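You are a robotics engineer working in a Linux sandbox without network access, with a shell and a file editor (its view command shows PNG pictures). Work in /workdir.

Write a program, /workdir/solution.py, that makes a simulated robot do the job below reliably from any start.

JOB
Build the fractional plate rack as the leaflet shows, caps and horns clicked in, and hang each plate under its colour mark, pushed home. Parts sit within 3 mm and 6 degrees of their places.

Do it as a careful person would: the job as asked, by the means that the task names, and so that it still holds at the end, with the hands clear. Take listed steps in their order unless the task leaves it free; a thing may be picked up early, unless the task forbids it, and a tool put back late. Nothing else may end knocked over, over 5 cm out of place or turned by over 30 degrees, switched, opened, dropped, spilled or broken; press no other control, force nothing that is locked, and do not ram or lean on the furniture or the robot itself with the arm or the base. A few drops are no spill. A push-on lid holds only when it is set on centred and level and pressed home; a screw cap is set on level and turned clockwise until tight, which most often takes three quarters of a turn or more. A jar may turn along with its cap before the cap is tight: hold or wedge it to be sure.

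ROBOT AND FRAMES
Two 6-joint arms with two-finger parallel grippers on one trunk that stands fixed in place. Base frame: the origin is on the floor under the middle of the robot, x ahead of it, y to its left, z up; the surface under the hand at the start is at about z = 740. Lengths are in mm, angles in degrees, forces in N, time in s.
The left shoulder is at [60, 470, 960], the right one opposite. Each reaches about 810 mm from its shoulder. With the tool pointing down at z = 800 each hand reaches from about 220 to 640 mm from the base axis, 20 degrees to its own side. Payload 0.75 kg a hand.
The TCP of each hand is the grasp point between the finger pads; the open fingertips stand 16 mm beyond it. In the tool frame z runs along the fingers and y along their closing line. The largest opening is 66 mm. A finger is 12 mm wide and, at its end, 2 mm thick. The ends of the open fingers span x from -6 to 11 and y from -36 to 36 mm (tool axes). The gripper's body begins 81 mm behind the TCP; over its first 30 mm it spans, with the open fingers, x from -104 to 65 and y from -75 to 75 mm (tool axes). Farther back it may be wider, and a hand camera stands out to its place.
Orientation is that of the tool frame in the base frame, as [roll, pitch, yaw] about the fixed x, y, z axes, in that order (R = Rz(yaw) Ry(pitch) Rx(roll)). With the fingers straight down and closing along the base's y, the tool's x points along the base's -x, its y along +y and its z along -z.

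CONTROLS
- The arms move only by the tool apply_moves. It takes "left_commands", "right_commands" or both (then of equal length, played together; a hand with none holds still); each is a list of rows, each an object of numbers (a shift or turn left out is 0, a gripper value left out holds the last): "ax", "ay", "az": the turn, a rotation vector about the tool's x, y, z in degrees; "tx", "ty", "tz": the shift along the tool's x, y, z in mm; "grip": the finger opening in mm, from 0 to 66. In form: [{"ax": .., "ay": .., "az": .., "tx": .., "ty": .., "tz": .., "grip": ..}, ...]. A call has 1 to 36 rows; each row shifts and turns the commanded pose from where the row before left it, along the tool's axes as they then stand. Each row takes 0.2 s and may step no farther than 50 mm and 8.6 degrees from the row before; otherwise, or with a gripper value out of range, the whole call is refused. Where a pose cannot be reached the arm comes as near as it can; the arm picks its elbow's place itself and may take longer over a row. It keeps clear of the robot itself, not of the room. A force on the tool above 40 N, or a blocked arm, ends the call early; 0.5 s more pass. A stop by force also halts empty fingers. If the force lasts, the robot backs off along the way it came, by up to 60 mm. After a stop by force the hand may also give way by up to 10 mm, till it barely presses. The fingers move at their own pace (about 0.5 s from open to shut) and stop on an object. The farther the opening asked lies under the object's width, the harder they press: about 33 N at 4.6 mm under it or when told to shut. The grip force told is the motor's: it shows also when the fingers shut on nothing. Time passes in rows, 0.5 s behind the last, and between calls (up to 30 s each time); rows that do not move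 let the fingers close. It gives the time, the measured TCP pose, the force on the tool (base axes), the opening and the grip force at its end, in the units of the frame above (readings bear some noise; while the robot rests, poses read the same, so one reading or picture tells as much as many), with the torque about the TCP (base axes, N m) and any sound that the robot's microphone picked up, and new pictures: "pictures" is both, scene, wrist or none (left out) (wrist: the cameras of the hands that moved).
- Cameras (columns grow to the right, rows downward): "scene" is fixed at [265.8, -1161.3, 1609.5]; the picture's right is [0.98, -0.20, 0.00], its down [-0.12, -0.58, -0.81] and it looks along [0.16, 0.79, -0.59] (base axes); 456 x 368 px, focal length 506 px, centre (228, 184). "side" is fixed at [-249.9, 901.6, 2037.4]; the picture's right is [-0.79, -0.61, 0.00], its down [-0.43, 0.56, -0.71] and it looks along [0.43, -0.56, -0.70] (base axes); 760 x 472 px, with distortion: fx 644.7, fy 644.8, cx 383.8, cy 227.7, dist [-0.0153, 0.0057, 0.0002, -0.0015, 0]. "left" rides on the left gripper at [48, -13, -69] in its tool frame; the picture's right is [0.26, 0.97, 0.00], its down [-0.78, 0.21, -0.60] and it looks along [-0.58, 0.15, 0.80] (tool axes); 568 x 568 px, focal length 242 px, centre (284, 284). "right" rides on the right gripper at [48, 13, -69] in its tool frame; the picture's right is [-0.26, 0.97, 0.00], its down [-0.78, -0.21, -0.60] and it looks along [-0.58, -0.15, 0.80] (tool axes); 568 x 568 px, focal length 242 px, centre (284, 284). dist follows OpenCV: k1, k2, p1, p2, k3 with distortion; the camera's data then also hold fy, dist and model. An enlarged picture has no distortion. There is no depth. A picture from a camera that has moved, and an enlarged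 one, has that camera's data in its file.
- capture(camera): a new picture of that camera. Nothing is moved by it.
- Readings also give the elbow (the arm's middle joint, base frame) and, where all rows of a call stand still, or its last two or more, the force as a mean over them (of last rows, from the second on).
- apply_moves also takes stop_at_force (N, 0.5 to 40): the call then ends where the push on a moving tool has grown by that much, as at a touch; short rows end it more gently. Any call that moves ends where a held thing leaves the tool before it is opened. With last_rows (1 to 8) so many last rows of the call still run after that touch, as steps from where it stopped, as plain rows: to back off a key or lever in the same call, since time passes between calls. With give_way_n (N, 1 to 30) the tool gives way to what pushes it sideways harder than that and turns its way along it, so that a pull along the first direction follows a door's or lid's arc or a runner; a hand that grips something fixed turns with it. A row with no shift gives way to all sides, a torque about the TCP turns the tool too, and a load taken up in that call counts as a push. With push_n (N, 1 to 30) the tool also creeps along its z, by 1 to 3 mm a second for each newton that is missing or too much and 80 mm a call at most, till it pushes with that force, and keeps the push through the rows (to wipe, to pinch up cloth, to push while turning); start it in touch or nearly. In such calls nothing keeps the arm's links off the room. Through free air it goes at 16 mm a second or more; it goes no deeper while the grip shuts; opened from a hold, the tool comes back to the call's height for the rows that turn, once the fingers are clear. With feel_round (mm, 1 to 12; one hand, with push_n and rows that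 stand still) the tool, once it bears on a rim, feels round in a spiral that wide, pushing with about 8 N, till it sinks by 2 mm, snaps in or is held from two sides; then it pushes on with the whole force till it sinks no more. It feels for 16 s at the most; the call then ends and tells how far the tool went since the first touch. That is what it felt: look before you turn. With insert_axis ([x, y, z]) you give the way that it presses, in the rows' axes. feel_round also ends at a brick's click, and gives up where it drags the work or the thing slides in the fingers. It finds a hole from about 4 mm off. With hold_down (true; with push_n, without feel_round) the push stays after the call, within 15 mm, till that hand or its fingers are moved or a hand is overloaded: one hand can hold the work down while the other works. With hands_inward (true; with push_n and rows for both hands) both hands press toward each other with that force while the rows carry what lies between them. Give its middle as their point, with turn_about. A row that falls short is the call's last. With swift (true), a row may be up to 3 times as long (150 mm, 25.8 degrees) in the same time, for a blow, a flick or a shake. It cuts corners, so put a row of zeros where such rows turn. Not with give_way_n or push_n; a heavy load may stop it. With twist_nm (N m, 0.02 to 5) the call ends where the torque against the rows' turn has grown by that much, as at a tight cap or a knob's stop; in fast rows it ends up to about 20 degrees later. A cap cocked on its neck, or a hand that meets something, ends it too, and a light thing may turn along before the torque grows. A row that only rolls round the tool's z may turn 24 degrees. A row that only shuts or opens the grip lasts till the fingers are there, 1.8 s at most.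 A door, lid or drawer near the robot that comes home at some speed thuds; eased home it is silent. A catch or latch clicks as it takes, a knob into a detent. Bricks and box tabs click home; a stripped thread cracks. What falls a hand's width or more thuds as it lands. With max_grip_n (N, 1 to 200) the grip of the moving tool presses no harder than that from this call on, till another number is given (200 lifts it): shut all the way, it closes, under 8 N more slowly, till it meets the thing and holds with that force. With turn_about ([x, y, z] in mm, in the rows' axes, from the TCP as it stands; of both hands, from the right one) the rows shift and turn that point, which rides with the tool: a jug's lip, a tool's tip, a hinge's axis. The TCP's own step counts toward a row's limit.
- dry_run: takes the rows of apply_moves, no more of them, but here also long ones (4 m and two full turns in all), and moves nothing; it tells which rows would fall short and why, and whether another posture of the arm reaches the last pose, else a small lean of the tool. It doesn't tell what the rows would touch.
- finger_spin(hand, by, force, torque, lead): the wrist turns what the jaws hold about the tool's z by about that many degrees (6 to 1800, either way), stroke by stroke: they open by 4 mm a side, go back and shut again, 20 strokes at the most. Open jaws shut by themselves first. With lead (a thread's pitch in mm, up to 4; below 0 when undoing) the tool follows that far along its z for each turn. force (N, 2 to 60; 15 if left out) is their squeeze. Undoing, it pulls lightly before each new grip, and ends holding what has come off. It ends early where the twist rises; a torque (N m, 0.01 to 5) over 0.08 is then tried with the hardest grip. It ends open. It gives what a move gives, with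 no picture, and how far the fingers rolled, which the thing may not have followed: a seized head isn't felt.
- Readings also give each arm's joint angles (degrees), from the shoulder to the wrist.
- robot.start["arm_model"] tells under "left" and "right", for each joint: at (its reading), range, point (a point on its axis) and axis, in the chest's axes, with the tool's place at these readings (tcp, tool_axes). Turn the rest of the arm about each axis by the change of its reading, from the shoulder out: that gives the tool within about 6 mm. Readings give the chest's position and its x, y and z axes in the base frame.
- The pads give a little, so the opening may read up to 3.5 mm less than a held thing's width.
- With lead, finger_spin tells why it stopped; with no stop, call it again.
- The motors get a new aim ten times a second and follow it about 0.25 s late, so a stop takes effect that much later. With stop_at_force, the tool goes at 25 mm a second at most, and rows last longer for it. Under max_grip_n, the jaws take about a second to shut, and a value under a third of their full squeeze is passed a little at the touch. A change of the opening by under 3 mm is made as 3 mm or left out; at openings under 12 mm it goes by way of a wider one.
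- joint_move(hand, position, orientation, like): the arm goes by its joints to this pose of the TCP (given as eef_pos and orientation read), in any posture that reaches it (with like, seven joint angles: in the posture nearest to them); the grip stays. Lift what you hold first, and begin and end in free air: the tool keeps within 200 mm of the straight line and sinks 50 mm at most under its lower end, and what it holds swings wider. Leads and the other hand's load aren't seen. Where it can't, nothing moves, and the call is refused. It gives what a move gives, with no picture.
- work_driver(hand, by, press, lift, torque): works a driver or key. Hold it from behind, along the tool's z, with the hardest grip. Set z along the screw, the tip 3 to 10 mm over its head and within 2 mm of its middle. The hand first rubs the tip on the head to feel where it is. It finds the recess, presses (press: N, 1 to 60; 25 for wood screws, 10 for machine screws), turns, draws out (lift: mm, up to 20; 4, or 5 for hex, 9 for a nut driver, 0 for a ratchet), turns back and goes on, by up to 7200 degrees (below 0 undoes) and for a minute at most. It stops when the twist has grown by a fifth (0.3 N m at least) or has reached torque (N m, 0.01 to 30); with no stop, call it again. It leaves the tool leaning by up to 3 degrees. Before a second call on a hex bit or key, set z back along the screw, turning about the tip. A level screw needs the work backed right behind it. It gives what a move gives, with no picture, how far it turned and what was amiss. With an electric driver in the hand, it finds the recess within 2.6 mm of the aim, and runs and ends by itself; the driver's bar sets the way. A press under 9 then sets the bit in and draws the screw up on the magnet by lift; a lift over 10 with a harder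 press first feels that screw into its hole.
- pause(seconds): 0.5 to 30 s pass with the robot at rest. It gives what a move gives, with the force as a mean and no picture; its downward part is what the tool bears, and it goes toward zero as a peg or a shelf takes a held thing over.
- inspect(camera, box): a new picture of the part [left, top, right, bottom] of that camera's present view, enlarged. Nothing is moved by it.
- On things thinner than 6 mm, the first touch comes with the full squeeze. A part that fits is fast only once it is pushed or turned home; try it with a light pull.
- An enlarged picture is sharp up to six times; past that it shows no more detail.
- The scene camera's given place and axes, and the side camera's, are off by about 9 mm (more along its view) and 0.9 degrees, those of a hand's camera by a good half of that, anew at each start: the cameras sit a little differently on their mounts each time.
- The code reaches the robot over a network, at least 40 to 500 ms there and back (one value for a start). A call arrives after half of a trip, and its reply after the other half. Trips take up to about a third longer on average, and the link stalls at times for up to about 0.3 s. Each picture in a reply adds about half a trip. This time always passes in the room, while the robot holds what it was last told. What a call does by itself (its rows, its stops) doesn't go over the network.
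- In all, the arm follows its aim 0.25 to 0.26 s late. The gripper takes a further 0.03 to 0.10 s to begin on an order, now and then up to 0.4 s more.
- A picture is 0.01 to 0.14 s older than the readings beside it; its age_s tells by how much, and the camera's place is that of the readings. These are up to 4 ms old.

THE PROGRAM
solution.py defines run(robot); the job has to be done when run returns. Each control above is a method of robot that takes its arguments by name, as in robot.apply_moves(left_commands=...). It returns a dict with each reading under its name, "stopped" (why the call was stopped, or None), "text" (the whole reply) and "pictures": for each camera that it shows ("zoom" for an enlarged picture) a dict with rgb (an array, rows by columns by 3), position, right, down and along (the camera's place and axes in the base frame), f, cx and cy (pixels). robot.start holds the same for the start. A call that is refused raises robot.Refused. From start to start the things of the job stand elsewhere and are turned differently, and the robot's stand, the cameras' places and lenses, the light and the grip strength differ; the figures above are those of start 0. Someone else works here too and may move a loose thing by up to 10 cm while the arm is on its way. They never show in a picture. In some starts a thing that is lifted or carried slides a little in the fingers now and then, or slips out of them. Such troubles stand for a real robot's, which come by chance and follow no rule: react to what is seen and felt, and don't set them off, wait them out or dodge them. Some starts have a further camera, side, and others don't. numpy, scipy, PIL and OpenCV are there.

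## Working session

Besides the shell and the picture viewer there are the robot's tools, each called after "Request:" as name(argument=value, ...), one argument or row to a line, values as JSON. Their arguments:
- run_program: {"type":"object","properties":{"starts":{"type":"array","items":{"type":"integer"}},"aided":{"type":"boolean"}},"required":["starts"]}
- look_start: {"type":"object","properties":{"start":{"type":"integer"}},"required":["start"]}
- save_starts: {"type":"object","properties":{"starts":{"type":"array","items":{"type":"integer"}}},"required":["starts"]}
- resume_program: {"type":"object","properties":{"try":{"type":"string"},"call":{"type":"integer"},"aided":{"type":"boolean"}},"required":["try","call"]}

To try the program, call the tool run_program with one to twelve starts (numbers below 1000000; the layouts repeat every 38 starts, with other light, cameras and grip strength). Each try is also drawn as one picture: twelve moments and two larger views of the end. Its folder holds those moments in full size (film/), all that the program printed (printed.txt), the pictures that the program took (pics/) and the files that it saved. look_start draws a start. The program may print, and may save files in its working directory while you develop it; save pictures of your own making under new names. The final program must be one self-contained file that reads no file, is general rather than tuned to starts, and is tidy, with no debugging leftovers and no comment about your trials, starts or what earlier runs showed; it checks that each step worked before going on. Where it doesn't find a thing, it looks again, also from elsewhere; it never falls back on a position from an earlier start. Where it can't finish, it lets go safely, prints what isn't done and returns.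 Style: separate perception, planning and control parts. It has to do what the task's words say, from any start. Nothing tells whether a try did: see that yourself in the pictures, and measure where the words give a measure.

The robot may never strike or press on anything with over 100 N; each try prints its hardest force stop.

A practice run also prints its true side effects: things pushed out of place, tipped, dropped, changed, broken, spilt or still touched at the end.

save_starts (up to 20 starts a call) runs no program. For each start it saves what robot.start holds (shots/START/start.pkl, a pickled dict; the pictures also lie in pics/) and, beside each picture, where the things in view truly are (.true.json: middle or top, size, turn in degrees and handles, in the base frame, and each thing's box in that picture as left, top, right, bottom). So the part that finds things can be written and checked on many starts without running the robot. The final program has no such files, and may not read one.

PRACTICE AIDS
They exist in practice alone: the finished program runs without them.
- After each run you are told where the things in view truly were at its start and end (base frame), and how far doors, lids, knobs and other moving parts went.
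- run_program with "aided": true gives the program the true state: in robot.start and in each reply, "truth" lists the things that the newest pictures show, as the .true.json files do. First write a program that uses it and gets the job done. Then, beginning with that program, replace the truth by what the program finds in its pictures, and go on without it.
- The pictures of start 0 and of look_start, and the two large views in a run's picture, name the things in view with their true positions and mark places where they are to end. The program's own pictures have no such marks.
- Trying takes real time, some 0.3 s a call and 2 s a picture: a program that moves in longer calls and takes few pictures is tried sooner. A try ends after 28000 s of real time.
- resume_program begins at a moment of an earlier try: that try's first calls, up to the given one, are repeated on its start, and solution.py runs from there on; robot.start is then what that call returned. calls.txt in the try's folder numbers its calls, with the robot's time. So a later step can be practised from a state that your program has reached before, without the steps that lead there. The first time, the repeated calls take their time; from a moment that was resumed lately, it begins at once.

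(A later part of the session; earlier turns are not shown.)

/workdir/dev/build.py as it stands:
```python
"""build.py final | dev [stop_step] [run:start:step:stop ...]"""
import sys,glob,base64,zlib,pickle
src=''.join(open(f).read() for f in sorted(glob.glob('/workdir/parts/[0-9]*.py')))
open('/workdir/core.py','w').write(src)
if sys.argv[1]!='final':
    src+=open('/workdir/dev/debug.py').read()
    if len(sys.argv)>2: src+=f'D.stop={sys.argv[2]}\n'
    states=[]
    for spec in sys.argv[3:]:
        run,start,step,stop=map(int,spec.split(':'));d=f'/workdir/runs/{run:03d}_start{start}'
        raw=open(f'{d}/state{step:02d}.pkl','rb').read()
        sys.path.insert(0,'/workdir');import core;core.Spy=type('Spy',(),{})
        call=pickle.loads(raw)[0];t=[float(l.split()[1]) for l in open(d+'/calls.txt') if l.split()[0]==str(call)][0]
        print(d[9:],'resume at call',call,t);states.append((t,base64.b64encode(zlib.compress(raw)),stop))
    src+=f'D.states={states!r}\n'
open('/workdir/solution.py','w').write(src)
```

```bash
cd /workdir && ls && wc -l parts/*.py solution.py && ./py dev/build.py dev 19 && ls runs 2>/dev/null | tail -5
```

```text
core.py
dev
parts
parts_v1
parts_v2
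pics
py
runs
shots
solution.py
start0
tmp
   267 parts/10_geometry.py
   151 parts/20_models.py
   349 parts/30_perception.py
   145 parts/35_sight.py
   176 parts/40_arm.py
   188 parts/50_control.py
   448 parts/60_planning.py
   220 parts/70_handling.py
   425 parts/80_job.py
  2500 solution.py
  4869 total
027_start105
027_start2
028_start101
029_start101
030_start101
```

```bash
cd /workdir && cat parts/80_job.py
```

```text
# ======================================================================================
# The job: the leaflet's steps
# ======================================================================================

class Step:
    """One part to be brought to its seat.  The subclasses say where that is and how the part goes in.

    `inserted`: the part sits in its guides.  `short`: it has yet to be pushed home there.
    """

    kind, clicks = None, False
    NEAR, TILT = 1.8, 4 * DEG
    SHORTFALLS, PLAY = (0, 5, 10), (2, 3)

    def __init__(self, worker, name):
        self.worker, self.name = worker, name
        self.part = self.origin = self.arm = None
        self.inserted = self.short = False
        self.snaps = np.inf

    @property
    def done(self):
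        return bool(self.part and self.part.built)

    @property
    def clicked(self):
        return self.clicks and self.worker.link.heard['snap'] > self.snaps

    @property
    def frame(self):
        return self.worker.scene.base.pose

    def direction(self, axis):
        return self.frame[:3, :3] @ axis

    def own_seat(self):
        """The seat, turned as the part lies."""
        return most_alike(self.kind, self.seat, self.part.pose)

    def offset(self):
        """How far the part lies from its seat, along the rack's axes, and by how much it is turned."""
        way = difference(self.part.pose, self.own_seat())
        return way[:3] @ self.frame[:3, :3], np.linalg.norm(way[3:])

    def spares(self):
        return [part for part in self.worker.scene.parts if part.kind == self.kind and not part.built]

    def fetch(self):
        """Gets a fitting part into a hand that can put it in; gives the plan for that."""
        worker = self.worker
        for _ in range(3):
            if not (self.part and worker.holder(self.part)):
                self.part, plan = worker.planner.picking(self.spares(), self.place)
                self.origin = self.part.pose
                worker.pick_up(self.part, plan)
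            arm = worker.holder(self.part)
            plan = worker.planner.placing(arm, self.place)
            if plan.arm:
                return plan
            (worker.hand_over if self.kind in ROUND else worker.put_down)(arm, self.place)
        raise Trouble(f'the {self.kind} cannot be brought to its place')

    def put_in(self):
        """Fetches the part and inserts it; one that has not gone in is drawn back, one that has clicked never is."""
        worker, plan = self.worker, self.fetch()
        self.arm, watcher = plan.arm, worker.carry(plan, self.place)
        self.snaps = worker.link.heard['snap']
        try:
            self.insert(self.arm, watcher)
        except Trouble:
            if not self.clicked:
                self.back_out()
                raise
        self.inserted, self.short = True, self.kind in RINGS
        if self.arm.held:
            worker.let_go(self.arm)

    def back_out(self):
        place, arm = self.place, self.arm
        if arm.held:
            out, start = -unit(place.way_in), place.pose[:3, 3] - place.way_in
            arm.line(shifted(arm.tool, max((start - self.part.position) @ out, 0) * out))

    def attempt(self):
        """Goes on with the step from where it stands, and looks whether the part is then in its seat."""
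        if not self.inserted:
            self.put_in()
        if self.short:
            self.arm, self.short = self.press(), False
        self.part.pose = self.own_seat()
        self.check(self.worker.views_of(self.part, self.arm, self.worker.watch(self.arm, self.part, self.seat)))

    def check(self, views):
        part = self.part
        if not self.worker.sight.locate(part, self.nearly_seated(), views, spread(*self.PLAY)):
            raise Missing(f'the {self.kind} is not to be seen in its place')
        if self.is_seated():
            part.pose, part.built, part.firm = self.own_seat(), True, True
        elif self.clicks:
            raise Missing(f'the {self.kind} is not in its seat')
        self.short = not part.built

    def is_seated(self):
        shift, turn = self.offset()
        return np.linalg.norm(shift) < self.NEAR and turn < self.TILT

    def nearly_seated(self):
        return [shifted(self.own_seat(), -back * unit(self.place.way_in)) for back in self.SHORTFALLS]

    def recover(self):
        """Finds out where the rack and the part are after a trouble."""
        worker, part = self.worker, self.part
        worker.sight.follow_rack()
        if part and not worker.holder(part):
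            worker.find(part, [guess for guess in (self.origin, *self.nearly_seated())
                               if np.linalg.norm(guess[:2, 3] - part.position[:2]) < 50])
            self.inserted = self.arm is not None and self.is_inserted()
            self.short = self.inserted and not self.clicks

    def is_inserted(self):
        if self.clicks:
            return self.clicked and self.is_seated()
        (shift, turn), inward = self.offset(), unit(self.place.way_in) @ self.frame[:3, :3]
        return (np.linalg.norm(np.cross(shift, inward)) < 5 and -shift @ inward < self.SHORTFALLS[-1] + 2
                and turn < 25 * DEG)

    def lead(self, arm, *poses):
        """Leads the held part slowly through some poses, in which it may touch the rack."""
        arm.line(*(self.worker.tool_for(arm, goal) for goal in poses), pace=0.2, touching=True)


class PanelStep(Step):
    """The panel slides down between the posts."""

    kind = 'panel'
    CORNERS = np.array([(0, s * PANEL_HALF, 0) for s in SIDES])
    NEAR, SHORTFALLS = 2.5, (0, 5, 10, 25, 40)

    @property
    def seat(self):
        return self.frame @ pose([0, 0, BASE_TOP])

    @property
    def place(self):
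        return Place(self.seat, -(POST_TOP - BASE_TOP + 16) * EZ)

    def insert(self, arm, watcher):
        """One corner goes in first and finds its post's web, which leaves all the play for the other."""
        end = np.sign(SHOULDERS[arm.side][1])

        def slanted(first, second, gap):
            tilt = rot(EX * end * (first - second) / (2 * PANEL_HALF))
            return self.frame @ pose([0, end * (1 - gap), POST_TOP + (first + second) / 2], tilt)

        self.worker.line_up(arm, watcher, slanted(5, 20, 4), -EZ, self.CORNERS, 1.3)
        self.lead(arm, slanted(-6, 9, 4), slanted(-6, 9, -0.5))
        self.lead(arm, slanted(-7, 3, -0.5))
        self.lead(arm, slanted(-12, -6, -0.5), slanted(-22, -22, 0.5))
        self.worker.measure_load(arm, watcher)
        if apply(arm.held.pose, self.CORNERS)[:, 2].max() > TABLE_Z + POST_TOP - 8:
            raise Trouble('the panel has caught on a post')
        self.lead(arm, shifted(self.seat, -2 * EZ))

    def press(self):
        top = apply(self.seat, PANEL_HEIGHT * EZ)
        way_in = -(self.offset()[0][2] + 15) * EZ
        return self.worker.press(self.part, self.seat, touches([(0, top)], -EZ, 140), way_in)


class CapStep(Step):
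    """A cap goes astride a post and clicks."""

    kind, clicks = 'cap', True
    FEET = np.array([(s * 12.5, 0, CAP_TOP - CAP_HEIGHT) for s in SIDES])
    NEAR, TILT, FORCES = 3.0, 8 * DEG, (20, 24, 28)

    def __init__(self, worker, name, y):
        super().__init__(worker, name)
        self.y = y

    @property
    def seat(self):
        return self.frame @ pose([0, self.y, POST_TOP + 1])

    @property
    def place(self):
        return Place(self.seat, -28 * EZ)

    def spares(self):
        """Caps lie anywhere on the table, so one may have yet to be found."""
        if not super().spares():
            cap = Part('cap', np.eye(4))
            self.worker.find(cap)
            self.worker.scene.parts.append(cap)
        return super().spares()

    def slanted(self, tilt, gap, height):
        """The pose that has the near leg's foot some way before the post and above its top."""
        foot = pose([-POST_HALF - gap, self.y, POST_TOP + height], rot(-tilt * DEG * EY))
        return self.frame @ foot @ pose(-self.FEET[0])

    def insert(self, arm, watcher):
        """The near leg goes down first and finds the post, which leaves all the play for the far one."""
        self.worker.line_up(arm, watcher, self.slanted(18, 3.5, 4), -EZ, self.FEET, 1.5)
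        self.lead(arm, self.slanted(18, 3.5, -4.5), self.slanted(18, -1.5, -4.5))
        self.lead(arm, self.slanted(8, -1.5, -5.5), self.slanted(0, 1, -8))
        for force in self.FORCES:
            self.worker.measure_load(arm, watcher)
            if self.offset()[0][2] > 6:
                raise Trouble('the cap has caught on the post')
            self.centre(arm)
            arm.push(self.part.position, -EZ, [force])
            if self.clicked:
                return
        raise Trouble('the cap has not clicked in')

    def centre(self, arm):
        """Sets the cap down on the middle of the post, since nothing guides it along the panel."""
        aim = shifted(self.seat, -0.5 * EZ)
        for _ in range(5):
            self.lead(arm, shifted(aim, 4 * EZ), aim)
            aside = self.offset()[0][1]
            if abs(aside) < 0.8:
                return
            aim = shifted(aim, self.direction(-0.5 * aside * EY))


class HornStep(Step):
    """A horn's peg goes into a hole of the panel and clicks, while the other hand keeps the rack from sliding."""

    kind, clicks = 'horn', True
    ENDS = np.array([(-HORN_LENGTH / 4, 0, 0), (HORN_LENGTH / 2 + PEG_LENGTH, 0, 0)])
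    NEAR, TILT, FORCES = 3.0, 6 * DEG, (17, 21, 25, 29, 33)
    WIDEST = 475.0

    def __init__(self, worker, name, mark):
        super().__init__(worker, name)
        self.y = MARKS[mark]

    @property
    def seat(self):
        return self.frame @ pose([PANEL_FACE - HORN_LENGTH / 2, self.y, BASE_TOP + HOLE_HEIGHT])

    @property
    def place(self):
        """An arm's waist can only push the horn home if that lies not too far to its side."""
        sides = [side for side, shoulder in SHOULDERS.items() if abs(self.seat[1, 3] - shoulder[1]) < self.WIDEST]
        return Place(self.seat, self.direction((PEG_LENGTH + 16) * EX), sides=sides)

    def spots(self):
        """Where the rack can be held down; the nearer to the end that is pushed, the better."""
        def row(x, z, reach, cost):
            return [(cost + abs(y - 1.6 * self.y) / 25, apply(self.frame, [x, y, z])) for y in range(-reach, reach + 1, 30)]

        scene = self.worker.scene
        return {scene.base: row(-68, BASE_TOP, 180, 0), scene.panel: row(0, BASE_TOP + PANEL_HEIGHT, 135, 3)}

    def insert(self, arm, watcher):
        inward = self.direction(EX)
        self.worker.line_up(arm, watcher, shifted(self.seat, -(PEG_LENGTH + 4) * inward), inward, self.ENDS, 1.2)
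        with self.worker.holding_down(arm, self.spots()) as steady:
            self.feel_in(arm, inward)
            arm.push(apply(arm.held.pose, HORN_LENGTH / 2 * EX), unit(inward - 0.1 * EZ), self.FORCES, steady)
        if not self.clicked:
            raise Trouble('the horn has not clicked in')
        self.worker.sight.follow_rack()

    def feel_in(self, arm, inward):
        """Leads the peg into its hole; where it bears on the rim, sways it across till it sinks."""
        seated = self.worker.tool_for(arm, self.seat)
        sways = [[self.direction(s * wide * axis) for s in (-1, 1, 0)] for wide in (2, 3.5) for axis in (EY, EZ)]
        for sway in [[0 * EX], *sways]:
            arm.line(*(shifted(seated, aside) for aside in sway), pace=0.1, touching=True)
            if (seated[:3, 3] - arm.tool[:3, 3]) @ inward < PEG_LENGTH - 4:
                return
        raise Trouble('the horn has caught on its way in')


class RingStep(Step):
    """A bumper or a plate is hung on a horn, in front of what hangs there, and pushed home."""

    SHORTFALLS = (-4, 0, 4, 9, 14, 20, 26, 32, 38)
    PLAY = ([2, 0.8, 0.8], [0.1, 1.5, 2])

    def __init__(self, worker, name, kind, mark, stack):
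        super().__init__(worker, name)
        self.kind, self.ring, self.y = kind, RINGS[kind], MARKS[mark]
        self.free = HORN_LENGTH - stack
        self.hung = min(self.ring.thickness + 8, self.free - 13)

    def on_horn(self, past, above=0.0):
        """The pose that has the ring's far face some way past the horn's nose."""
        return self.frame @ pose([PANEL_FACE - HORN_LENGTH + past - self.ring.thickness / 2, self.y,
                                  BASE_TOP + HOLE_HEIGHT + above])

    def past(self):
        return self.free + self.offset()[0][0]

    @property
    def seat(self):
        return self.on_horn(self.free, HORN_RADIUS - self.ring.bore)

    @property
    def place(self):
        return Place(self.on_horn(self.hung), self.direction((self.hung + 12) * EX))

    def insert(self, arm, watcher):
        """The ring goes on by short stages, so that it presses but lightly if it catches."""
        self.worker.line_up(arm, watcher, self.threading(arm, -4), self.direction(EX), np.zeros((1, 3)), 1.2)
        for past in np.r_[np.linspace(4, self.hung + 1, 3), self.hung + 5]:
            self.lead(arm, self.threading(arm, past))
            if self.past() > self.hung - 2:
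                self.lead(arm, self.on_horn(self.past(), HORN_RADIUS - self.ring.bore))
                return
            if self.past() < past - 7:
                break
        raise Trouble(f'the {self.kind} has caught on the horn')

    def threading(self, arm, past):
        """The pose some way on the horn in which the ring slides best.

        It keeps the fingertips off the horn.  The ring is also held toward the arm's side and up,
        since friction then bends the arm so as to ease it; on the other side it would lock.
        """
        tips = apply(arm.tool, np.linspace(*FINGER[:2], 5)) - self.part.position
        axis = self.part.pose[:3, 0]
        inmost = min(tips - np.outer(tips @ axis, axis), key=np.linalg.norm)
        easing = np.interp(past, [0, 12], [1.3, 3.0]) * unit([0, np.sign(SHOULDERS[arm.side][1]), 0.5])
        return shifted(self.on_horn(past), easing + unit(inmost) * max(self.ring.bore - np.linalg.norm(inmost), 0) / 2)

    def is_seated(self):
        (deep, _, _), turn = self.offset()
        return deep > -self.NEAR and turn < self.TILT

    def press(self):
        way_in = self.direction((self.free - self.past() + 10) * EX)
        face = self.on_horn(self.free - self.ring.thickness / 2)
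        return self.worker.press(self.part, self.own_seat(), touches_along_horn(face), way_in)


class Job:
    """The leaflet's steps in their order."""

    TRIES = 8

    def __init__(self, worker):
        self.worker = worker
        self.steps = [PanelStep(worker, 'the panel')]
        self.steps += [CapStep(worker, f'the {side} cap', y) for side, y in (('left', POST_Y), ('right', -POST_Y))]
        self.outermost = self.steps[1:]
        self.steps += [HornStep(worker, f'the horn under the {mark} mark', mark)
                       for mark in ('white', 'orange', 'teal')]
        self.steps += [RingStep(worker, f'the bumper under the {mark} mark', 'bumper', mark, 0) for mark in MARKS]
        for mark, count in (('orange', 4), ('teal', 4), ('white', 2)):
            self.steps += [RingStep(worker, f'{mark} plate {k + 1}', mark, mark,
                                    RINGS['bumper'].thickness + k * RINGS[mark].thickness) for k in range(count)]
            self.outermost.append(self.steps[-1])

    def prepare(self):
        """Finds the kit, the panel, and those of the caps that are in view."""
        worker = self.worker
        worker.survey()
        worker.find(worker.scene.panel)
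        for _ in range(2):
            cap = Part('cap', np.eye(4))
            if worker.sight.search(cap, worker.sight.overview()):
                worker.scene.parts.append(cap)

    def do(self, step, troubled=False):
        for _ in range(self.TRIES):
            try:
                if troubled:
                    step.recover()
                    troubled = False
                step.attempt()
                if step.done:
                    return
            except Trouble as trouble:
                print(f'{step.name}: {trouble}')
                troubled = True
        raise Trouble(f'{step.name} could not be put in')

    def review(self, steps):
        """Looks whether the parts of some finished steps are still in their seats, and puts back those that are not."""
        for step in steps:
            self.worker.stand_back(*Worker.LOOKOUTS[-1])
            step.part.built = step.part.firm = False
            with suppress(Missing):
                step.check([self.worker.sight.close_up(side, step.part) for side in SHOULDERS])
            if not step.done:
                self.do(step, troubled=not step.short)

    def build(self):
        for step in self.steps:
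            if not step.done:
                self.do(step)
            if self.worker.link.heard.pop('pop', 0):
                self.review([other for other in self.steps if other.clicks and other.done])
        self.review(self.outermost)

    def leave(self):
        """Puts down what is still in a hand, and takes the hands clear of the rack."""
        worker = self.worker
        for step in self.steps:
            for _ in range(3):
                if step.part and worker.holder(step.part):
                    with suppress(Trouble):
                        worker.put_back(worker.holder(step.part), step.origin)
        if worker.planner and not any(arm.held for arm in worker.arms.values()):
            with suppress(Trouble):
                worker.stand_back()


def run(robot):
    job = Job(Worker(robot))
    try:
        job.prepare()
        job.build()
    except Trouble as trouble:
        print(f'Stopped: {trouble}.')
    job.leave()
    undone = [step.name for step in job.steps if not step.done]
    print('Not done: ' + ', '.join(undone) + '.' if undone else 'The rack is built and every plate hangs in its place.')
```

Request:
run_program(
  starts=[2,10,101,102,103,9,34,18,20,6],
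  aided=true,
)

```text
start 2: the program ran to its end; ended at 946 s after 527 calls; force stops 8, the hardest at 49 N; side effects: none; picture: runs/031_start2/film.png
truly, at the start (base frame, mm): plywood back panel middle [595.0, -20.0, 796.0], turned -90.0 degrees; rubber bumper middle [415.0, -412.0, 779.0], turned -90.0 degrees; orange eighth-kilo plate middle [415.0, 243.0, 788.0], turned -90.0 degrees; orange eighth-kilo plate middle [487.0, 243.0, 788.0], turned -90.0 degrees; orange eighth-kilo plate middle [451.0, 363.0, 788.0], turned -90.0 degrees; orange eighth-kilo plate middle [523.0, 363.0, 788.0], turned -90.0 degrees; rubber bumper middle [451.0, -412.0, 779.0], turned -90.0 degrees; teal quarter-kilo plate middle [451.0, 242.0, 792.0], turned -90.0 degrees; teal quarter-kilo plate middle [559.0, 242.0, 792.0], turned -90.0 degrees; teal quarter-kilo plate middle [415.0, 362.0, 792.0], turned -90.0 degrees; teal quarter-kilo plate middle [559.0, 362.0, 792.0], turned -90.0 degrees; rubber bumper middle [487.0, -411.0, 779.0], turned -90.0 degrees; white half-kilo plate middle [523.0, 242.0, 796.0], turned -90.0 degrees; white half-kilo plate middle [487.0, 362.0, 796.0], turned -90.0 degrees; channel cap middle [327.0, -202.0, 747.0], turned 48.0 degrees; channel cap middle [484.0, -283.0, 747.0], turned 16.0 degrees
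truly, at the end (base frame, mm): plywood back panel middle [490.0, -20.0, 802.0], turned -90.0 degrees; rubber bumper middle [480.0, 92.0, 807.0], turned -89.0 degrees; orange eighth-kilo plate middle [474.0, 92.0, 806.0], turned -90.0 degrees; orange eighth-kilo plate middle [470.0, 92.0, 806.0], turned -90.0 degrees; orange eighth-kilo plate middle [466.0, 92.0, 806.0], turned -90.0 degrees; orange eighth-kilo plate middle [523.0, 363.0, 788.0], turned -90.0 degrees; rubber bumper middle [480.0, -20.0, 807.0], turned -90.0 degrees; teal quarter-kilo plate middle [451.0, 242.0, 792.0], turned -90.0 degrees; teal quarter-kilo plate middle [559.0, 242.0, 792.0], turned -90.0 degrees; teal quarter-kilo plate middle [415.0, 362.0, 792.0], turned -90.0 degrees; teal quarter-kilo plate middle [559.0, 362.0, 792.0], turned -90.0 degrees; rubber bumper middle [480.0, -132.0, 807.0], turned -90.0 degrees; white half-kilo plate middle [523.0, 242.0, 796.0], turned -90.0 degrees; white half-kilo plate middle [487.0, 362.0, 796.0], turned -90.0 degrees; channel cap middle [490.0, -187.0, 850.0], turned 90.0 degrees; channel cap middle [490.0, 147.0, 850.0], turned 90.0 degrees

start 10: the program ran to its end; ended at 915 s after 563 calls; force stops 7, the hardest at 46 N; side effects: none; picture: runs/031_start10/film.png
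truly, at the start (base frame, mm): plywood back panel middle [595.0, 30.0, 796.0], turned -90.0 degrees; rubber bumper middle [415.0, -362.0, 779.0], turned -90.0 degrees; orange eighth-kilo plate middle [415.0, 293.0, 788.0], turned -90.0 degrees; orange eighth-kilo plate middle [487.0, 293.0, 788.0], turned -90.0 degrees; orange eighth-kilo plate middle [451.0, 413.0, 788.0], turned -90.0 degrees; orange eighth-kilo plate middle [523.0, 413.0, 788.0], turned -90.0 degrees; rubber bumper middle [451.0, -362.0, 779.0], turned -90.0 degrees; teal quarter-kilo plate middle [451.0, 292.0, 792.0], turned -90.0 degrees; teal quarter-kilo plate middle [559.0, 292.0, 792.0], turned -90.0 degrees; teal quarter-kilo plate middle [415.0, 412.0, 792.0], turned -90.0 degrees; teal quarter-kilo plate middle [559.0, 412.0, 792.0], turned -90.0 degrees; rubber bumper middle [487.0, -361.0, 779.0], turned -90.0 degrees; white half-kilo plate middle [523.0, 292.0, 796.0], turned -90.0 degrees; white half-kilo plate middle [487.0, 412.0, 796.0], turned -90.0 degrees; channel cap middle [325.0, -221.0, 747.0], turned 142.0 degrees; channel cap middle [429.0, -254.0, 747.0], turned -170.0 degrees
truly, at the end (base frame, mm): plywood back panel middle [490.0, 29.0, 802.0], turned -90.0 degrees; rubber bumper middle [480.0, 141.0, 807.0], turned -89.0 degrees; orange eighth-kilo plate middle [474.0, 141.0, 806.0], turned -90.0 degrees; orange eighth-kilo plate middle [470.0, 141.0, 806.0], turned -90.0 degrees; orange eighth-kilo plate middle [466.0, 141.0, 806.0], turned -90.0 degrees; orange eighth-kilo plate middle [523.0, 413.0, 788.0], turned -90.0 degrees; rubber bumper middle [480.0, 29.0, 807.0], turned -90.0 degrees; teal quarter-kilo plate middle [451.0, 292.0, 792.0], turned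 -90.0 degrees; teal quarter-kilo plate middle [559.0, 292.0, 792.0], turned -90.0 degrees; teal quarter-kilo plate middle [415.0, 412.0, 792.0], turned -90.0 degrees; teal quarter-kilo plate middle [559.0, 412.0, 792.0], turned -90.0 degrees; rubber bumper middle [480.0, -83.0, 807.0], turned -90.0 degrees; white half-kilo plate middle [523.0, 292.0, 796.0], turned -90.0 degrees; white half-kilo plate middle [487.0, 412.0, 796.0], turned -90.0 degrees; channel cap middle [490.0, -137.0, 850.0], turned -90.0 degrees; channel cap middle [490.0, 197.0, 850.0], turned -90.0 degrees

start 101: the program ran to its end; ended at 1178 s after 728 calls; force stops 0; side effects: none; picture: runs/031_start101/film.png
truly, at the start (base frame, mm): plywood back panel middle [595.0, -120.0, 796.0], turned -90.0 degrees; rubber bumper middle [415.0, -512.0, 779.0], turned -90.0 degrees; orange eighth-kilo plate middle [415.0, 143.0, 788.0], turned -90.0 degrees; orange eighth-kilo plate middle [487.0, 143.0, 788.0], turned -90.0 degrees; orange eighth-kilo plate middle [451.0, 263.0, 788.0], turned -90.0 degrees; orange eighth-kilo plate middle [523.0, 263.0, 788.0], turned -90.0 degrees; rubber bumper middle [451.0, -512.0, 779.0], turned -90.0 degrees; teal quarter-kilo plate middle [451.0, 142.0, 792.0], turned -90.0 degrees; teal quarter-kilo plate middle [559.0, 142.0, 792.0], turned -90.0 degrees; teal quarter-kilo plate middle [415.0, 262.0, 792.0], turned -90.0 degrees; teal quarter-kilo plate middle [559.0, 262.0, 792.0], turned -90.0 degrees; rubber bumper middle [487.0, -511.0, 779.0], turned -90.0 degrees; white half-kilo plate middle [523.0, 142.0, 796.0], turned -90.0 degrees; white half-kilo plate middle [487.0, 262.0, 796.0], turned -90.0 degrees;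 channel cap middle [357.0, -139.0, 747.0], turned 72.0 degrees; channel cap middle [603.0, -607.0, 747.0], turned -62.0 degrees
truly, at the end (base frame, mm): plywood back panel middle [490.0, -119.0, 802.0], turned -90.0 degrees; rubber bumper middle [480.0, -7.0, 807.0], turned 91.0 degrees; orange eighth-kilo plate middle [474.0, -7.0, 806.0], turned -90.0 degrees; orange eighth-kilo plate middle [462.0, -7.0, 806.0], turned -90.0 degrees; orange eighth-kilo plate middle [470.0, -7.0, 806.0], turned -90.0 degrees; orange eighth-kilo plate middle [466.0, -7.0, 806.0], turned -90.0 degrees; rubber bumper middle [480.0, -119.0, 807.0], turned 90.0 degrees; teal quarter-kilo plate middle [473.0, -119.0, 806.0], turned -90.0 degrees; teal quarter-kilo plate middle [455.0, -120.0, 806.0], turned 87.0 degrees; teal quarter-kilo plate middle [467.0, -119.0, 806.0], turned -90.0 degrees; teal quarter-kilo plate middle [461.0, -119.0, 806.0], turned -90.0 degrees; rubber bumper middle [480.0, -231.0, 807.0], turned 90.0 degrees; white half-kilo plate middle [462.0, -231.0, 806.0], turned -91.0 degrees; white half-kilo plate middle [472.0, -231.0, 806.0], turned 49.0 degrees; channel cap middle [490.0, 47.0, 850.0], turned 91.0 degrees; channel cap middle [491.0, -287.0, 851.0], turned 90.0 degrees

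start 102: the program ran to its end; ended at 1126 s after 710 calls; force stops 0; side effects: none; picture: runs/031_start102/film.png
truly, at the start (base frame, mm): plywood back panel middle [595.0, -20.0, 796.0], turned -90.0 degrees; rubber bumper middle [415.0, -412.0, 779.0], turned -90.0 degrees; orange eighth-kilo plate middle [415.0, 243.0, 788.0], turned -90.0 degrees; orange eighth-kilo plate middle [487.0, 243.0, 788.0], turned -90.0 degrees; orange eighth-kilo plate middle [451.0, 363.0, 788.0], turned -90.0 degrees; orange eighth-kilo plate middle [523.0, 363.0, 788.0], turned -90.0 degrees; rubber bumper middle [451.0, -412.0, 779.0], turned -90.0 degrees; teal quarter-kilo plate middle [451.0, 242.0, 792.0], turned -90.0 degrees; teal quarter-kilo plate middle [559.0, 242.0, 792.0], turned -90.0 degrees; teal quarter-kilo plate middle [415.0, 362.0, 792.0], turned -90.0 degrees; teal quarter-kilo plate middle [559.0, 362.0, 792.0], turned -90.0 degrees; rubber bumper middle [487.0, -411.0, 779.0], turned -90.0 degrees; white half-kilo plate middle [523.0, 242.0, 796.0], turned -90.0 degrees; white half-kilo plate middle [487.0, 362.0, 796.0], turned -90.0 degrees; channel cap middle [485.0, -299.0, 747.0], turned -87.0 degrees; channel cap middle [705.0, -382.0, 747.0], turned 79.0 degrees
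truly, at the end (base frame, mm): plywood back panel middle [490.0, -20.0, 802.0], turned -90.0 degrees; rubber bumper middle [480.0, 92.0, 807.0], turned 91.0 degrees; orange eighth-kilo plate middle [474.0, 92.0, 806.0], turned -90.0 degrees; orange eighth-kilo plate middle [470.0, 92.0, 806.0], turned -90.0 degrees; orange eighth-kilo plate middle [466.0, 92.0, 806.0], turned -90.0 degrees; orange eighth-kilo plate middle [462.0, 92.0, 806.0], turned -90.0 degrees; rubber bumper middle [480.0, -20.0, 807.0], turned 91.0 degrees; teal quarter-kilo plate middle [473.0, -20.0, 806.0], turned -90.0 degrees; teal quarter-kilo plate middle [455.0, -20.0, 806.0], turned 90.0 degrees; teal quarter-kilo plate middle [461.0, -20.0, 806.0], turned -90.0 degrees; teal quarter-kilo plate middle [467.0, -20.0, 806.0], turned -90.0 degrees; rubber bumper middle [480.0, -132.0, 807.0], turned 90.0 degrees; white half-kilo plate middle [471.0, -132.0, 806.0], turned -90.0 degrees; white half-kilo plate middle [462.0, -132.0, 806.0], turned -91.0 degrees; channel cap middle [490.0, 147.0, 850.0], turned -89.0 degrees; channel cap middle [490.0, -187.0, 850.0], turned 91.0 degrees

start 103: the program ran to its end; ended at 1344 s after 748 calls; force stops 0; side effects: none; picture: runs/031_start103/film.png
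truly, at the start (base frame, mm): plywood back panel middle [558.0, -70.0, 790.0], turned -92.0 degrees; rubber bumper middle [415.0, -462.0, 779.0], turned -90.0 degrees; orange eighth-kilo plate middle [415.0, 193.0, 788.0], turned -90.0 degrees; orange eighth-kilo plate middle [487.0, 193.0, 788.0], turned -90.0 degrees; orange eighth-kilo plate middle [451.0, 313.0, 788.0], turned -90.0 degrees; orange eighth-kilo plate middle [523.0, 313.0, 788.0], turned -90.0 degrees; rubber bumper middle [451.0, -462.0, 779.0], turned -90.0 degrees; teal quarter-kilo plate middle [451.0, 192.0, 792.0], turned -90.0 degrees; teal quarter-kilo plate middle [559.0, 192.0, 792.0], turned -90.0 degrees; teal quarter-kilo plate middle [415.0, 312.0, 792.0], turned -90.0 degrees; teal quarter-kilo plate middle [559.0, 312.0, 792.0], turned -90.0 degrees; rubber bumper middle [487.0, -462.0, 779.0], turned -90.0 degrees; white half-kilo plate middle [523.0, 192.0, 796.0], turned -90.0 degrees; white half-kilo plate middle [487.0, 312.0, 796.0], turned -90.0 degrees; channel cap middle [341.0, -28.0, 747.0], turned 128.0 degrees; channel cap middle [670.0, -249.0, 747.0], turned 106.0 degrees
truly, at the end (base frame, mm): plywood back panel middle [490.0, -70.0, 802.0], turned -90.0 degrees; rubber bumper middle [480.0, 42.0, 807.0], turned 91.0 degrees; orange eighth-kilo plate middle [474.0, 42.0, 806.0], turned -90.0 degrees; orange eighth-kilo plate middle [470.0, 42.0, 806.0], turned -90.0 degrees; orange eighth-kilo plate middle [466.0, 42.0, 806.0], turned -90.0 degrees; orange eighth-kilo plate middle [462.0, 42.0, 806.0], turned -90.0 degrees; rubber bumper middle [480.0, -70.0, 807.0], turned 91.0 degrees; teal quarter-kilo plate middle [473.0, -70.0, 806.0], turned -90.0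 degrees; teal quarter-kilo plate middle [455.0, -70.0, 806.0], turned -90.0 degrees; teal quarter-kilo plate middle [467.0, -70.0, 806.0], turned -90.0 degrees; teal quarter-kilo plate middle [461.0, -71.0, 806.0], turned -90.0 degrees; rubber bumper middle [480.0, -182.0, 807.0], turned 90.0 degrees; white half-kilo plate middle [461.0, -183.0, 806.0], turned -90.0 degrees; white half-kilo plate middle [471.0, -182.0, 806.0], turned 71.0 degrees; channel cap middle [490.0, 97.0, 850.0], turned 90.0 degrees; channel cap middle [490.0, -237.0, 850.0], turned 90.0 degrees

start 9: the program ran to its end; ended at 40 s after 42 calls; force stops 0; side effects: none; picture: runs/031_start9/film.png
truly, at the start (base frame, mm): plywood back panel middle [641.0, -118.0, 790.0], turned -87.0 degrees; rubber bumper middle [415.0, -512.0, 779.0], turned -90.0 degrees; orange eighth-kilo plate middle [415.0, 143.0, 788.0], turned -90.0 degrees; orange eighth-kilo plate middle [487.0, 143.0, 788.0], turned -90.0 degrees; orange eighth-kilo plate middle [451.0, 263.0, 788.0], turned -90.0 degrees; orange eighth-kilo plate middle [523.0, 263.0, 788.0], turned -90.0 degrees; rubber bumper middle [451.0, -512.0, 779.0], turned -90.0 degrees; teal quarter-kilo plate middle [451.0, 142.0, 792.0], turned -90.0 degrees; teal quarter-kilo plate middle [559.0, 142.0, 792.0], turned -90.0 degrees; teal quarter-kilo plate middle [415.0, 262.0, 792.0], turned -90.0 degrees; teal quarter-kilo plate middle [559.0, 262.0, 792.0], turned -90.0 degrees; rubber bumper middle [487.0, -512.0, 779.0], turned -90.0 degrees; white half-kilo plate middle [523.0, 142.0, 796.0], turned -90.0 degrees; white half-kilo plate middle [487.0, 262.0, 796.0], turned -90.0 degrees; channel cap middle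 [365.0, -600.0, 747.0], turned -35.0 degrees; channel cap middle [385.0, -383.0, 747.0], turned 179.0 degrees
truly, at the end (base frame, mm): plywood back panel middle [641.0, -118.0, 790.0], turned -87.0 degrees; rubber bumper middle [415.0, -512.0, 779.0], turned -90.0 degrees; orange eighth-kilo plate middle [415.0, 143.0, 788.0], turned -90.0 degrees; orange eighth-kilo plate middle [487.0, 143.0, 788.0], turned -90.0 degrees; orange eighth-kilo plate middle [451.0, 263.0, 788.0], turned -90.0 degrees; orange eighth-kilo plate middle [523.0, 263.0, 788.0], turned -90.0 degrees; rubber bumper middle [451.0, -512.0, 779.0], turned -90.0 degrees; teal quarter-kilo plate middle [451.0, 142.0, 792.0], turned -90.0 degrees; teal quarter-kilo plate middle [559.0, 142.0, 792.0], turned -90.0 degrees; teal quarter-kilo plate middle [415.0, 262.0, 792.0], turned -90.0 degrees; teal quarter-kilo plate middle [559.0, 262.0, 792.0], turned -90.0 degrees; rubber bumper middle [487.0, -512.0, 779.0], turned -90.0 degrees; white half-kilo plate middle [523.0, 142.0, 796.0], turned -90.0 degrees; white half-kilo plate middle [487.0, 262.0, 796.0], turned -90.0 degrees; channel cap middle [365.0, -600.0, 747.0], turned -35.0 degrees; channel cap middle [385.0, -383.0, 747.0], turned 179.0 degrees

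start 34: the program ran to its end; ended at 456 s after 123 calls; force stops 0; side effects: none; picture: runs/031_start34/film.png
truly, at the start (base frame, mm): plywood back panel middle [539.0, -19.0, 782.0], turned -90.0 degrees; rubber bumper middle [415.0, -412.0, 779.0], turned -90.0 degrees; orange eighth-kilo plate middle [415.0, 243.0, 788.0], turned -90.0 degrees; orange eighth-kilo plate middle [487.0, 243.0, 788.0], turned -90.0 degrees; orange eighth-kilo plate middle [451.0, 363.0, 788.0], turned -90.0 degrees; orange eighth-kilo plate middle [523.0, 363.0, 788.0], turned -90.0 degrees; rubber bumper middle [451.0, -412.0, 779.0], turned -90.0 degrees; teal quarter-kilo plate middle [451.0, 242.0, 792.0], turned -90.0 degrees; teal quarter-kilo plate middle [559.0, 242.0, 792.0], turned -90.0 degrees; teal quarter-kilo plate middle [415.0, 362.0, 792.0], turned -90.0 degrees; teal quarter-kilo plate middle [559.0, 362.0, 792.0], turned -90.0 degrees; rubber bumper middle [487.0, -412.0, 779.0], turned -90.0 degrees; white half-kilo plate middle [523.0, 242.0, 796.0], turned -90.0 degrees; white half-kilo plate middle [487.0, 362.0, 796.0], turned -90.0 degrees; channel cap middle [706.0, -288.0, 747.0], turned 134.0 degrees; channel cap middle [622.0, -506.0, 747.0], turned 37.0 degrees
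truly, at the end (base frame, mm): plywood back panel middle [489.0, -20.0, 802.0], turned -90.0 degrees; rubber bumper middle [415.0, -412.0, 779.0], turned -90.0 degrees; orange eighth-kilo plate middle [415.0, 243.0, 788.0], turned -90.0 degrees; orange eighth-kilo plate middle [487.0, 243.0, 788.0], turned -90.0 degrees; orange eighth-kilo plate middle [451.0, 363.0, 788.0], turned -90.0 degrees; orange eighth-kilo plate middle [523.0, 363.0, 788.0], turned -90.0 degrees; rubber bumper middle [451.0, -412.0, 779.0], turned -90.0 degrees; teal quarter-kilo plate middle [451.0, 242.0, 792.0], turned -90.0 degrees; teal quarter-kilo plate middle [559.0, 242.0, 792.0], turned -90.0 degrees; teal quarter-kilo plate middle [415.0, 362.0, 792.0], turned -90.0 degrees; teal quarter-kilo plate middle [559.0, 362.0, 792.0], turned -90.0 degrees; rubber bumper middle [487.0, -412.0, 779.0], turned -90.0 degrees; white half-kilo plate middle [523.0, 242.0, 796.0], turned -90.0 degrees; white half-kilo plate middle [487.0, 362.0, 796.0], turned -90.0 degrees; channel cap middle [706.0, -288.0, 747.0], turned 134.0 degrees; channel cap middle [490.0, 147.0, 850.0], turned 89.0 degrees

start 18: the program ran to its end; ended at 1081 s after 695 calls; force stops 0; side effects: none; picture: runs/031_start18/film.png
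truly, at the start (base frame, mm): plywood back panel middle [561.0, -24.0, 790.0], turned -87.0 degrees; rubber bumper middle [415.0, -412.0, 779.0], turned -90.0 degrees; orange eighth-kilo plate middle [415.0, 243.0, 788.0], turned -90.0 degrees; orange eighth-kilo plate middle [487.0, 243.0, 788.0], turned -90.0 degrees; orange eighth-kilo plate middle [451.0, 363.0, 788.0], turned -90.0 degrees; orange eighth-kilo plate middle [523.0, 363.0, 788.0], turned -90.0 degrees; rubber bumper middle [451.0, -412.0, 779.0], turned -90.0 degrees; teal quarter-kilo plate middle [451.0, 242.0, 792.0], turned -90.0 degrees; teal quarter-kilo plate middle [559.0, 242.0, 792.0], turned -90.0 degrees; teal quarter-kilo plate middle [415.0, 362.0, 792.0], turned -90.0 degrees; teal quarter-kilo plate middle [559.0, 362.0, 792.0], turned -90.0 degrees; rubber bumper middle [487.0, -412.0, 779.0], turned -90.0 degrees; white half-kilo plate middle [523.0, 242.0, 796.0], turned -90.0 degrees; white half-kilo plate middle [487.0, 362.0, 796.0], turned -90.0 degrees; channel cap middle [358.0, -179.0, 747.0], turned -101.0 degrees; channel cap middle [707.0, -369.0, 747.0], turned 127.0 degrees
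truly, at the end (base frame, mm): plywood back panel middle [490.0, -20.0, 802.0], turned -90.0 degrees; rubber bumper middle [480.0, 92.0, 807.0], turned -89.0 degrees; orange eighth-kilo plate middle [474.0, 92.0, 806.0], turned -90.0 degrees; orange eighth-kilo plate middle [470.0, 92.0, 806.0], turned -90.0 degrees; orange eighth-kilo plate middle [466.0, 92.0, 806.0], turned -90.0 degrees; orange eighth-kilo plate middle [462.0, 92.0, 806.0], turned -90.0 degrees; rubber bumper middle [480.0, -20.0, 807.0], turned 91.0 degrees; teal quarter-kilo plate middle [473.0, -20.0, 806.0], turned -90.0 degrees; teal quarter-kilo plate middle [461.0, -21.0, 806.0], turned -90.0 degrees; teal quarter-kilo plate middle [467.0, -21.0, 806.0], turned -90.0 degrees; teal quarter-kilo plate middle [455.0, -21.0, 806.0], turned 90.0 degrees; rubber bumper middle [480.0, -132.0, 807.0], turned -90.0 degrees; white half-kilo plate middle [471.0, -133.0, 806.0], turned -90.0 degrees; white half-kilo plate middle [461.0, -132.0, 806.0], turned -91.0 degrees; channel cap middle [490.0, 147.0, 850.0], turned -91.0 degrees; channel cap middle [490.0, -187.0, 850.0], turned -90.0 degrees

start 20: the program ran to its end; ended at 1271 s after 804 calls; force stops 0; side effects: none; picture: runs/031_start20/film.png
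truly, at the start (base frame, mm): plywood back panel middle [595.0, -70.0, 796.0], turned -90.0 degrees; rubber bumper middle [415.0, -462.0, 779.0], turned -90.0 degrees; orange eighth-kilo plate middle [415.0, 193.0, 788.0], turned -90.0 degrees; orange eighth-kilo plate middle [487.0, 193.0, 788.0], turned -90.0 degrees; orange eighth-kilo plate middle [451.0, 313.0, 788.0], turned -90.0 degrees; orange eighth-kilo plate middle [523.0, 313.0, 788.0], turned -90.0 degrees; rubber bumper middle [451.0, -462.0, 779.0], turned -90.0 degrees; teal quarter-kilo plate middle [451.0, 192.0, 792.0], turned -90.0 degrees; teal quarter-kilo plate middle [559.0, 192.0, 792.0], turned -90.0 degrees; teal quarter-kilo plate middle [415.0, 312.0, 792.0], turned -90.0 degrees; teal quarter-kilo plate middle [559.0, 312.0, 792.0], turned -90.0 degrees; rubber bumper middle [487.0, -462.0, 779.0], turned -90.0 degrees; white half-kilo plate middle [523.0, 192.0, 796.0], turned -90.0 degrees; white half-kilo plate middle [487.0, 312.0, 796.0], turned -90.0 degrees; channel cap middle [525.0, -596.0, 747.0], turned -107.0 degrees; channel cap middle [335.0, 2.0, 747.0], turned -151.0 degrees
truly, at the end (base frame, mm): plywood back panel middle [492.0, -69.0, 802.0], turned -91.0 degrees; rubber bumper middle [483.0, 43.0, 807.0], turned 91.0 degrees; orange eighth-kilo plate middle [477.0, 43.0, 806.0], turned -91.0 degrees; orange eighth-kilo plate middle [473.0, 43.0, 806.0], turned -91.0 degrees; orange eighth-kilo plate middle [469.0, 44.0, 806.0], turned -91.0 degrees; orange eighth-kilo plate middle [465.0, 44.0, 806.0], turned -91.0 degrees; rubber bumper middle [482.0, -69.0, 807.0], turned 90.0 degrees; teal quarter-kilo plate middle [475.0, -69.0, 806.0], turned -91.0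 degrees; teal quarter-kilo plate middle [457.0, -68.0, 806.0], turned -91.0 degrees; teal quarter-kilo plate middle [463.0, -68.0, 806.0], turned -91.0 degrees; teal quarter-kilo plate middle [469.0, -68.0, 806.0], turned -91.0 degrees; rubber bumper middle [481.0, -181.0, 807.0], turned 90.0 degrees; white half-kilo plate middle [462.0, -181.0, 806.0], turned 91.0 degrees; white half-kilo plate middle [472.0, -181.0, 806.0], turned 72.0 degrees; channel cap middle [490.0, -237.0, 850.0], turned 90.0 degrees; channel cap middle [494.0, 97.0, 850.0], turned -91.0 degrees

start 6: the program ran to its end; ended at 416 s after 128 calls; force stops 0; side effects: none; picture: runs/031_start6/film.png
truly, at the start (base frame, mm): plywood back panel middle [595.0, -20.0, 796.0], turned -90.0 degrees; rubber bumper middle [415.0, -412.0, 779.0], turned -90.0 degrees; orange eighth-kilo plate middle [415.0, 243.0, 788.0], turned -90.0 degrees; orange eighth-kilo plate middle [487.0, 243.0, 788.0], turned -90.0 degrees; orange eighth-kilo plate middle [451.0, 363.0, 788.0], turned -90.0 degrees; orange eighth-kilo plate middle [523.0, 363.0, 788.0], turned -90.0 degrees; rubber bumper middle [451.0, -412.0, 779.0], turned -90.0 degrees; teal quarter-kilo plate middle [451.0, 242.0, 792.0], turned -90.0 degrees; teal quarter-kilo plate middle [559.0, 242.0, 792.0], turned -90.0 degrees; teal quarter-kilo plate middle [415.0, 362.0, 792.0], turned -90.0 degrees; teal quarter-kilo plate middle [559.0, 362.0, 792.0], turned -90.0 degrees; rubber bumper middle [487.0, -412.0, 779.0], turned -90.0 degrees; white half-kilo plate middle [523.0, 242.0, 796.0], turned -90.0 degrees; white half-kilo plate middle [487.0, 362.0, 796.0], turned -90.0 degrees; channel cap middle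 [686.0, -204.0, 747.0], turned -134.0 degrees; channel cap middle [535.0, -505.0, 747.0], turned 17.0 degrees
truly, at the end (base frame, mm): plywood back panel middle [490.0, -19.0, 802.0], turned -90.0 degrees; rubber bumper middle [415.0, -412.0, 779.0], turned -90.0 degrees; orange eighth-kilo plate middle [415.0, 243.0, 788.0], turned -90.0 degrees; orange eighth-kilo plate middle [487.0, 243.0, 788.0], turned -90.0 degrees; orange eighth-kilo plate middle [451.0, 363.0, 788.0], turned -90.0 degrees; orange eighth-kilo plate middle [523.0, 363.0, 788.0], turned -90.0 degrees; rubber bumper middle [451.0, -412.0, 779.0], turned -90.0 degrees; teal quarter-kilo plate middle [451.0, 242.0, 792.0], turned -90.0 degrees; teal quarter-kilo plate middle [559.0, 242.0, 792.0], turned -90.0 degrees; teal quarter-kilo plate middle [415.0, 362.0, 792.0], turned -90.0 degrees; teal quarter-kilo plate middle [559.0, 362.0, 792.0], turned -90.0 degrees; rubber bumper middle [487.0, -412.0, 779.0], turned -90.0 degrees; white half-kilo plate middle [523.0, 242.0, 796.0], turned -90.0 degrees; white half-kilo plate middle [487.0, 362.0, 796.0], turned -90.0 degrees; channel cap middle [686.0, -204.0, 747.0], turned -134.0 degrees; channel cap middle [490.0, 147.0, 850.0], turned 91.0 degrees
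```

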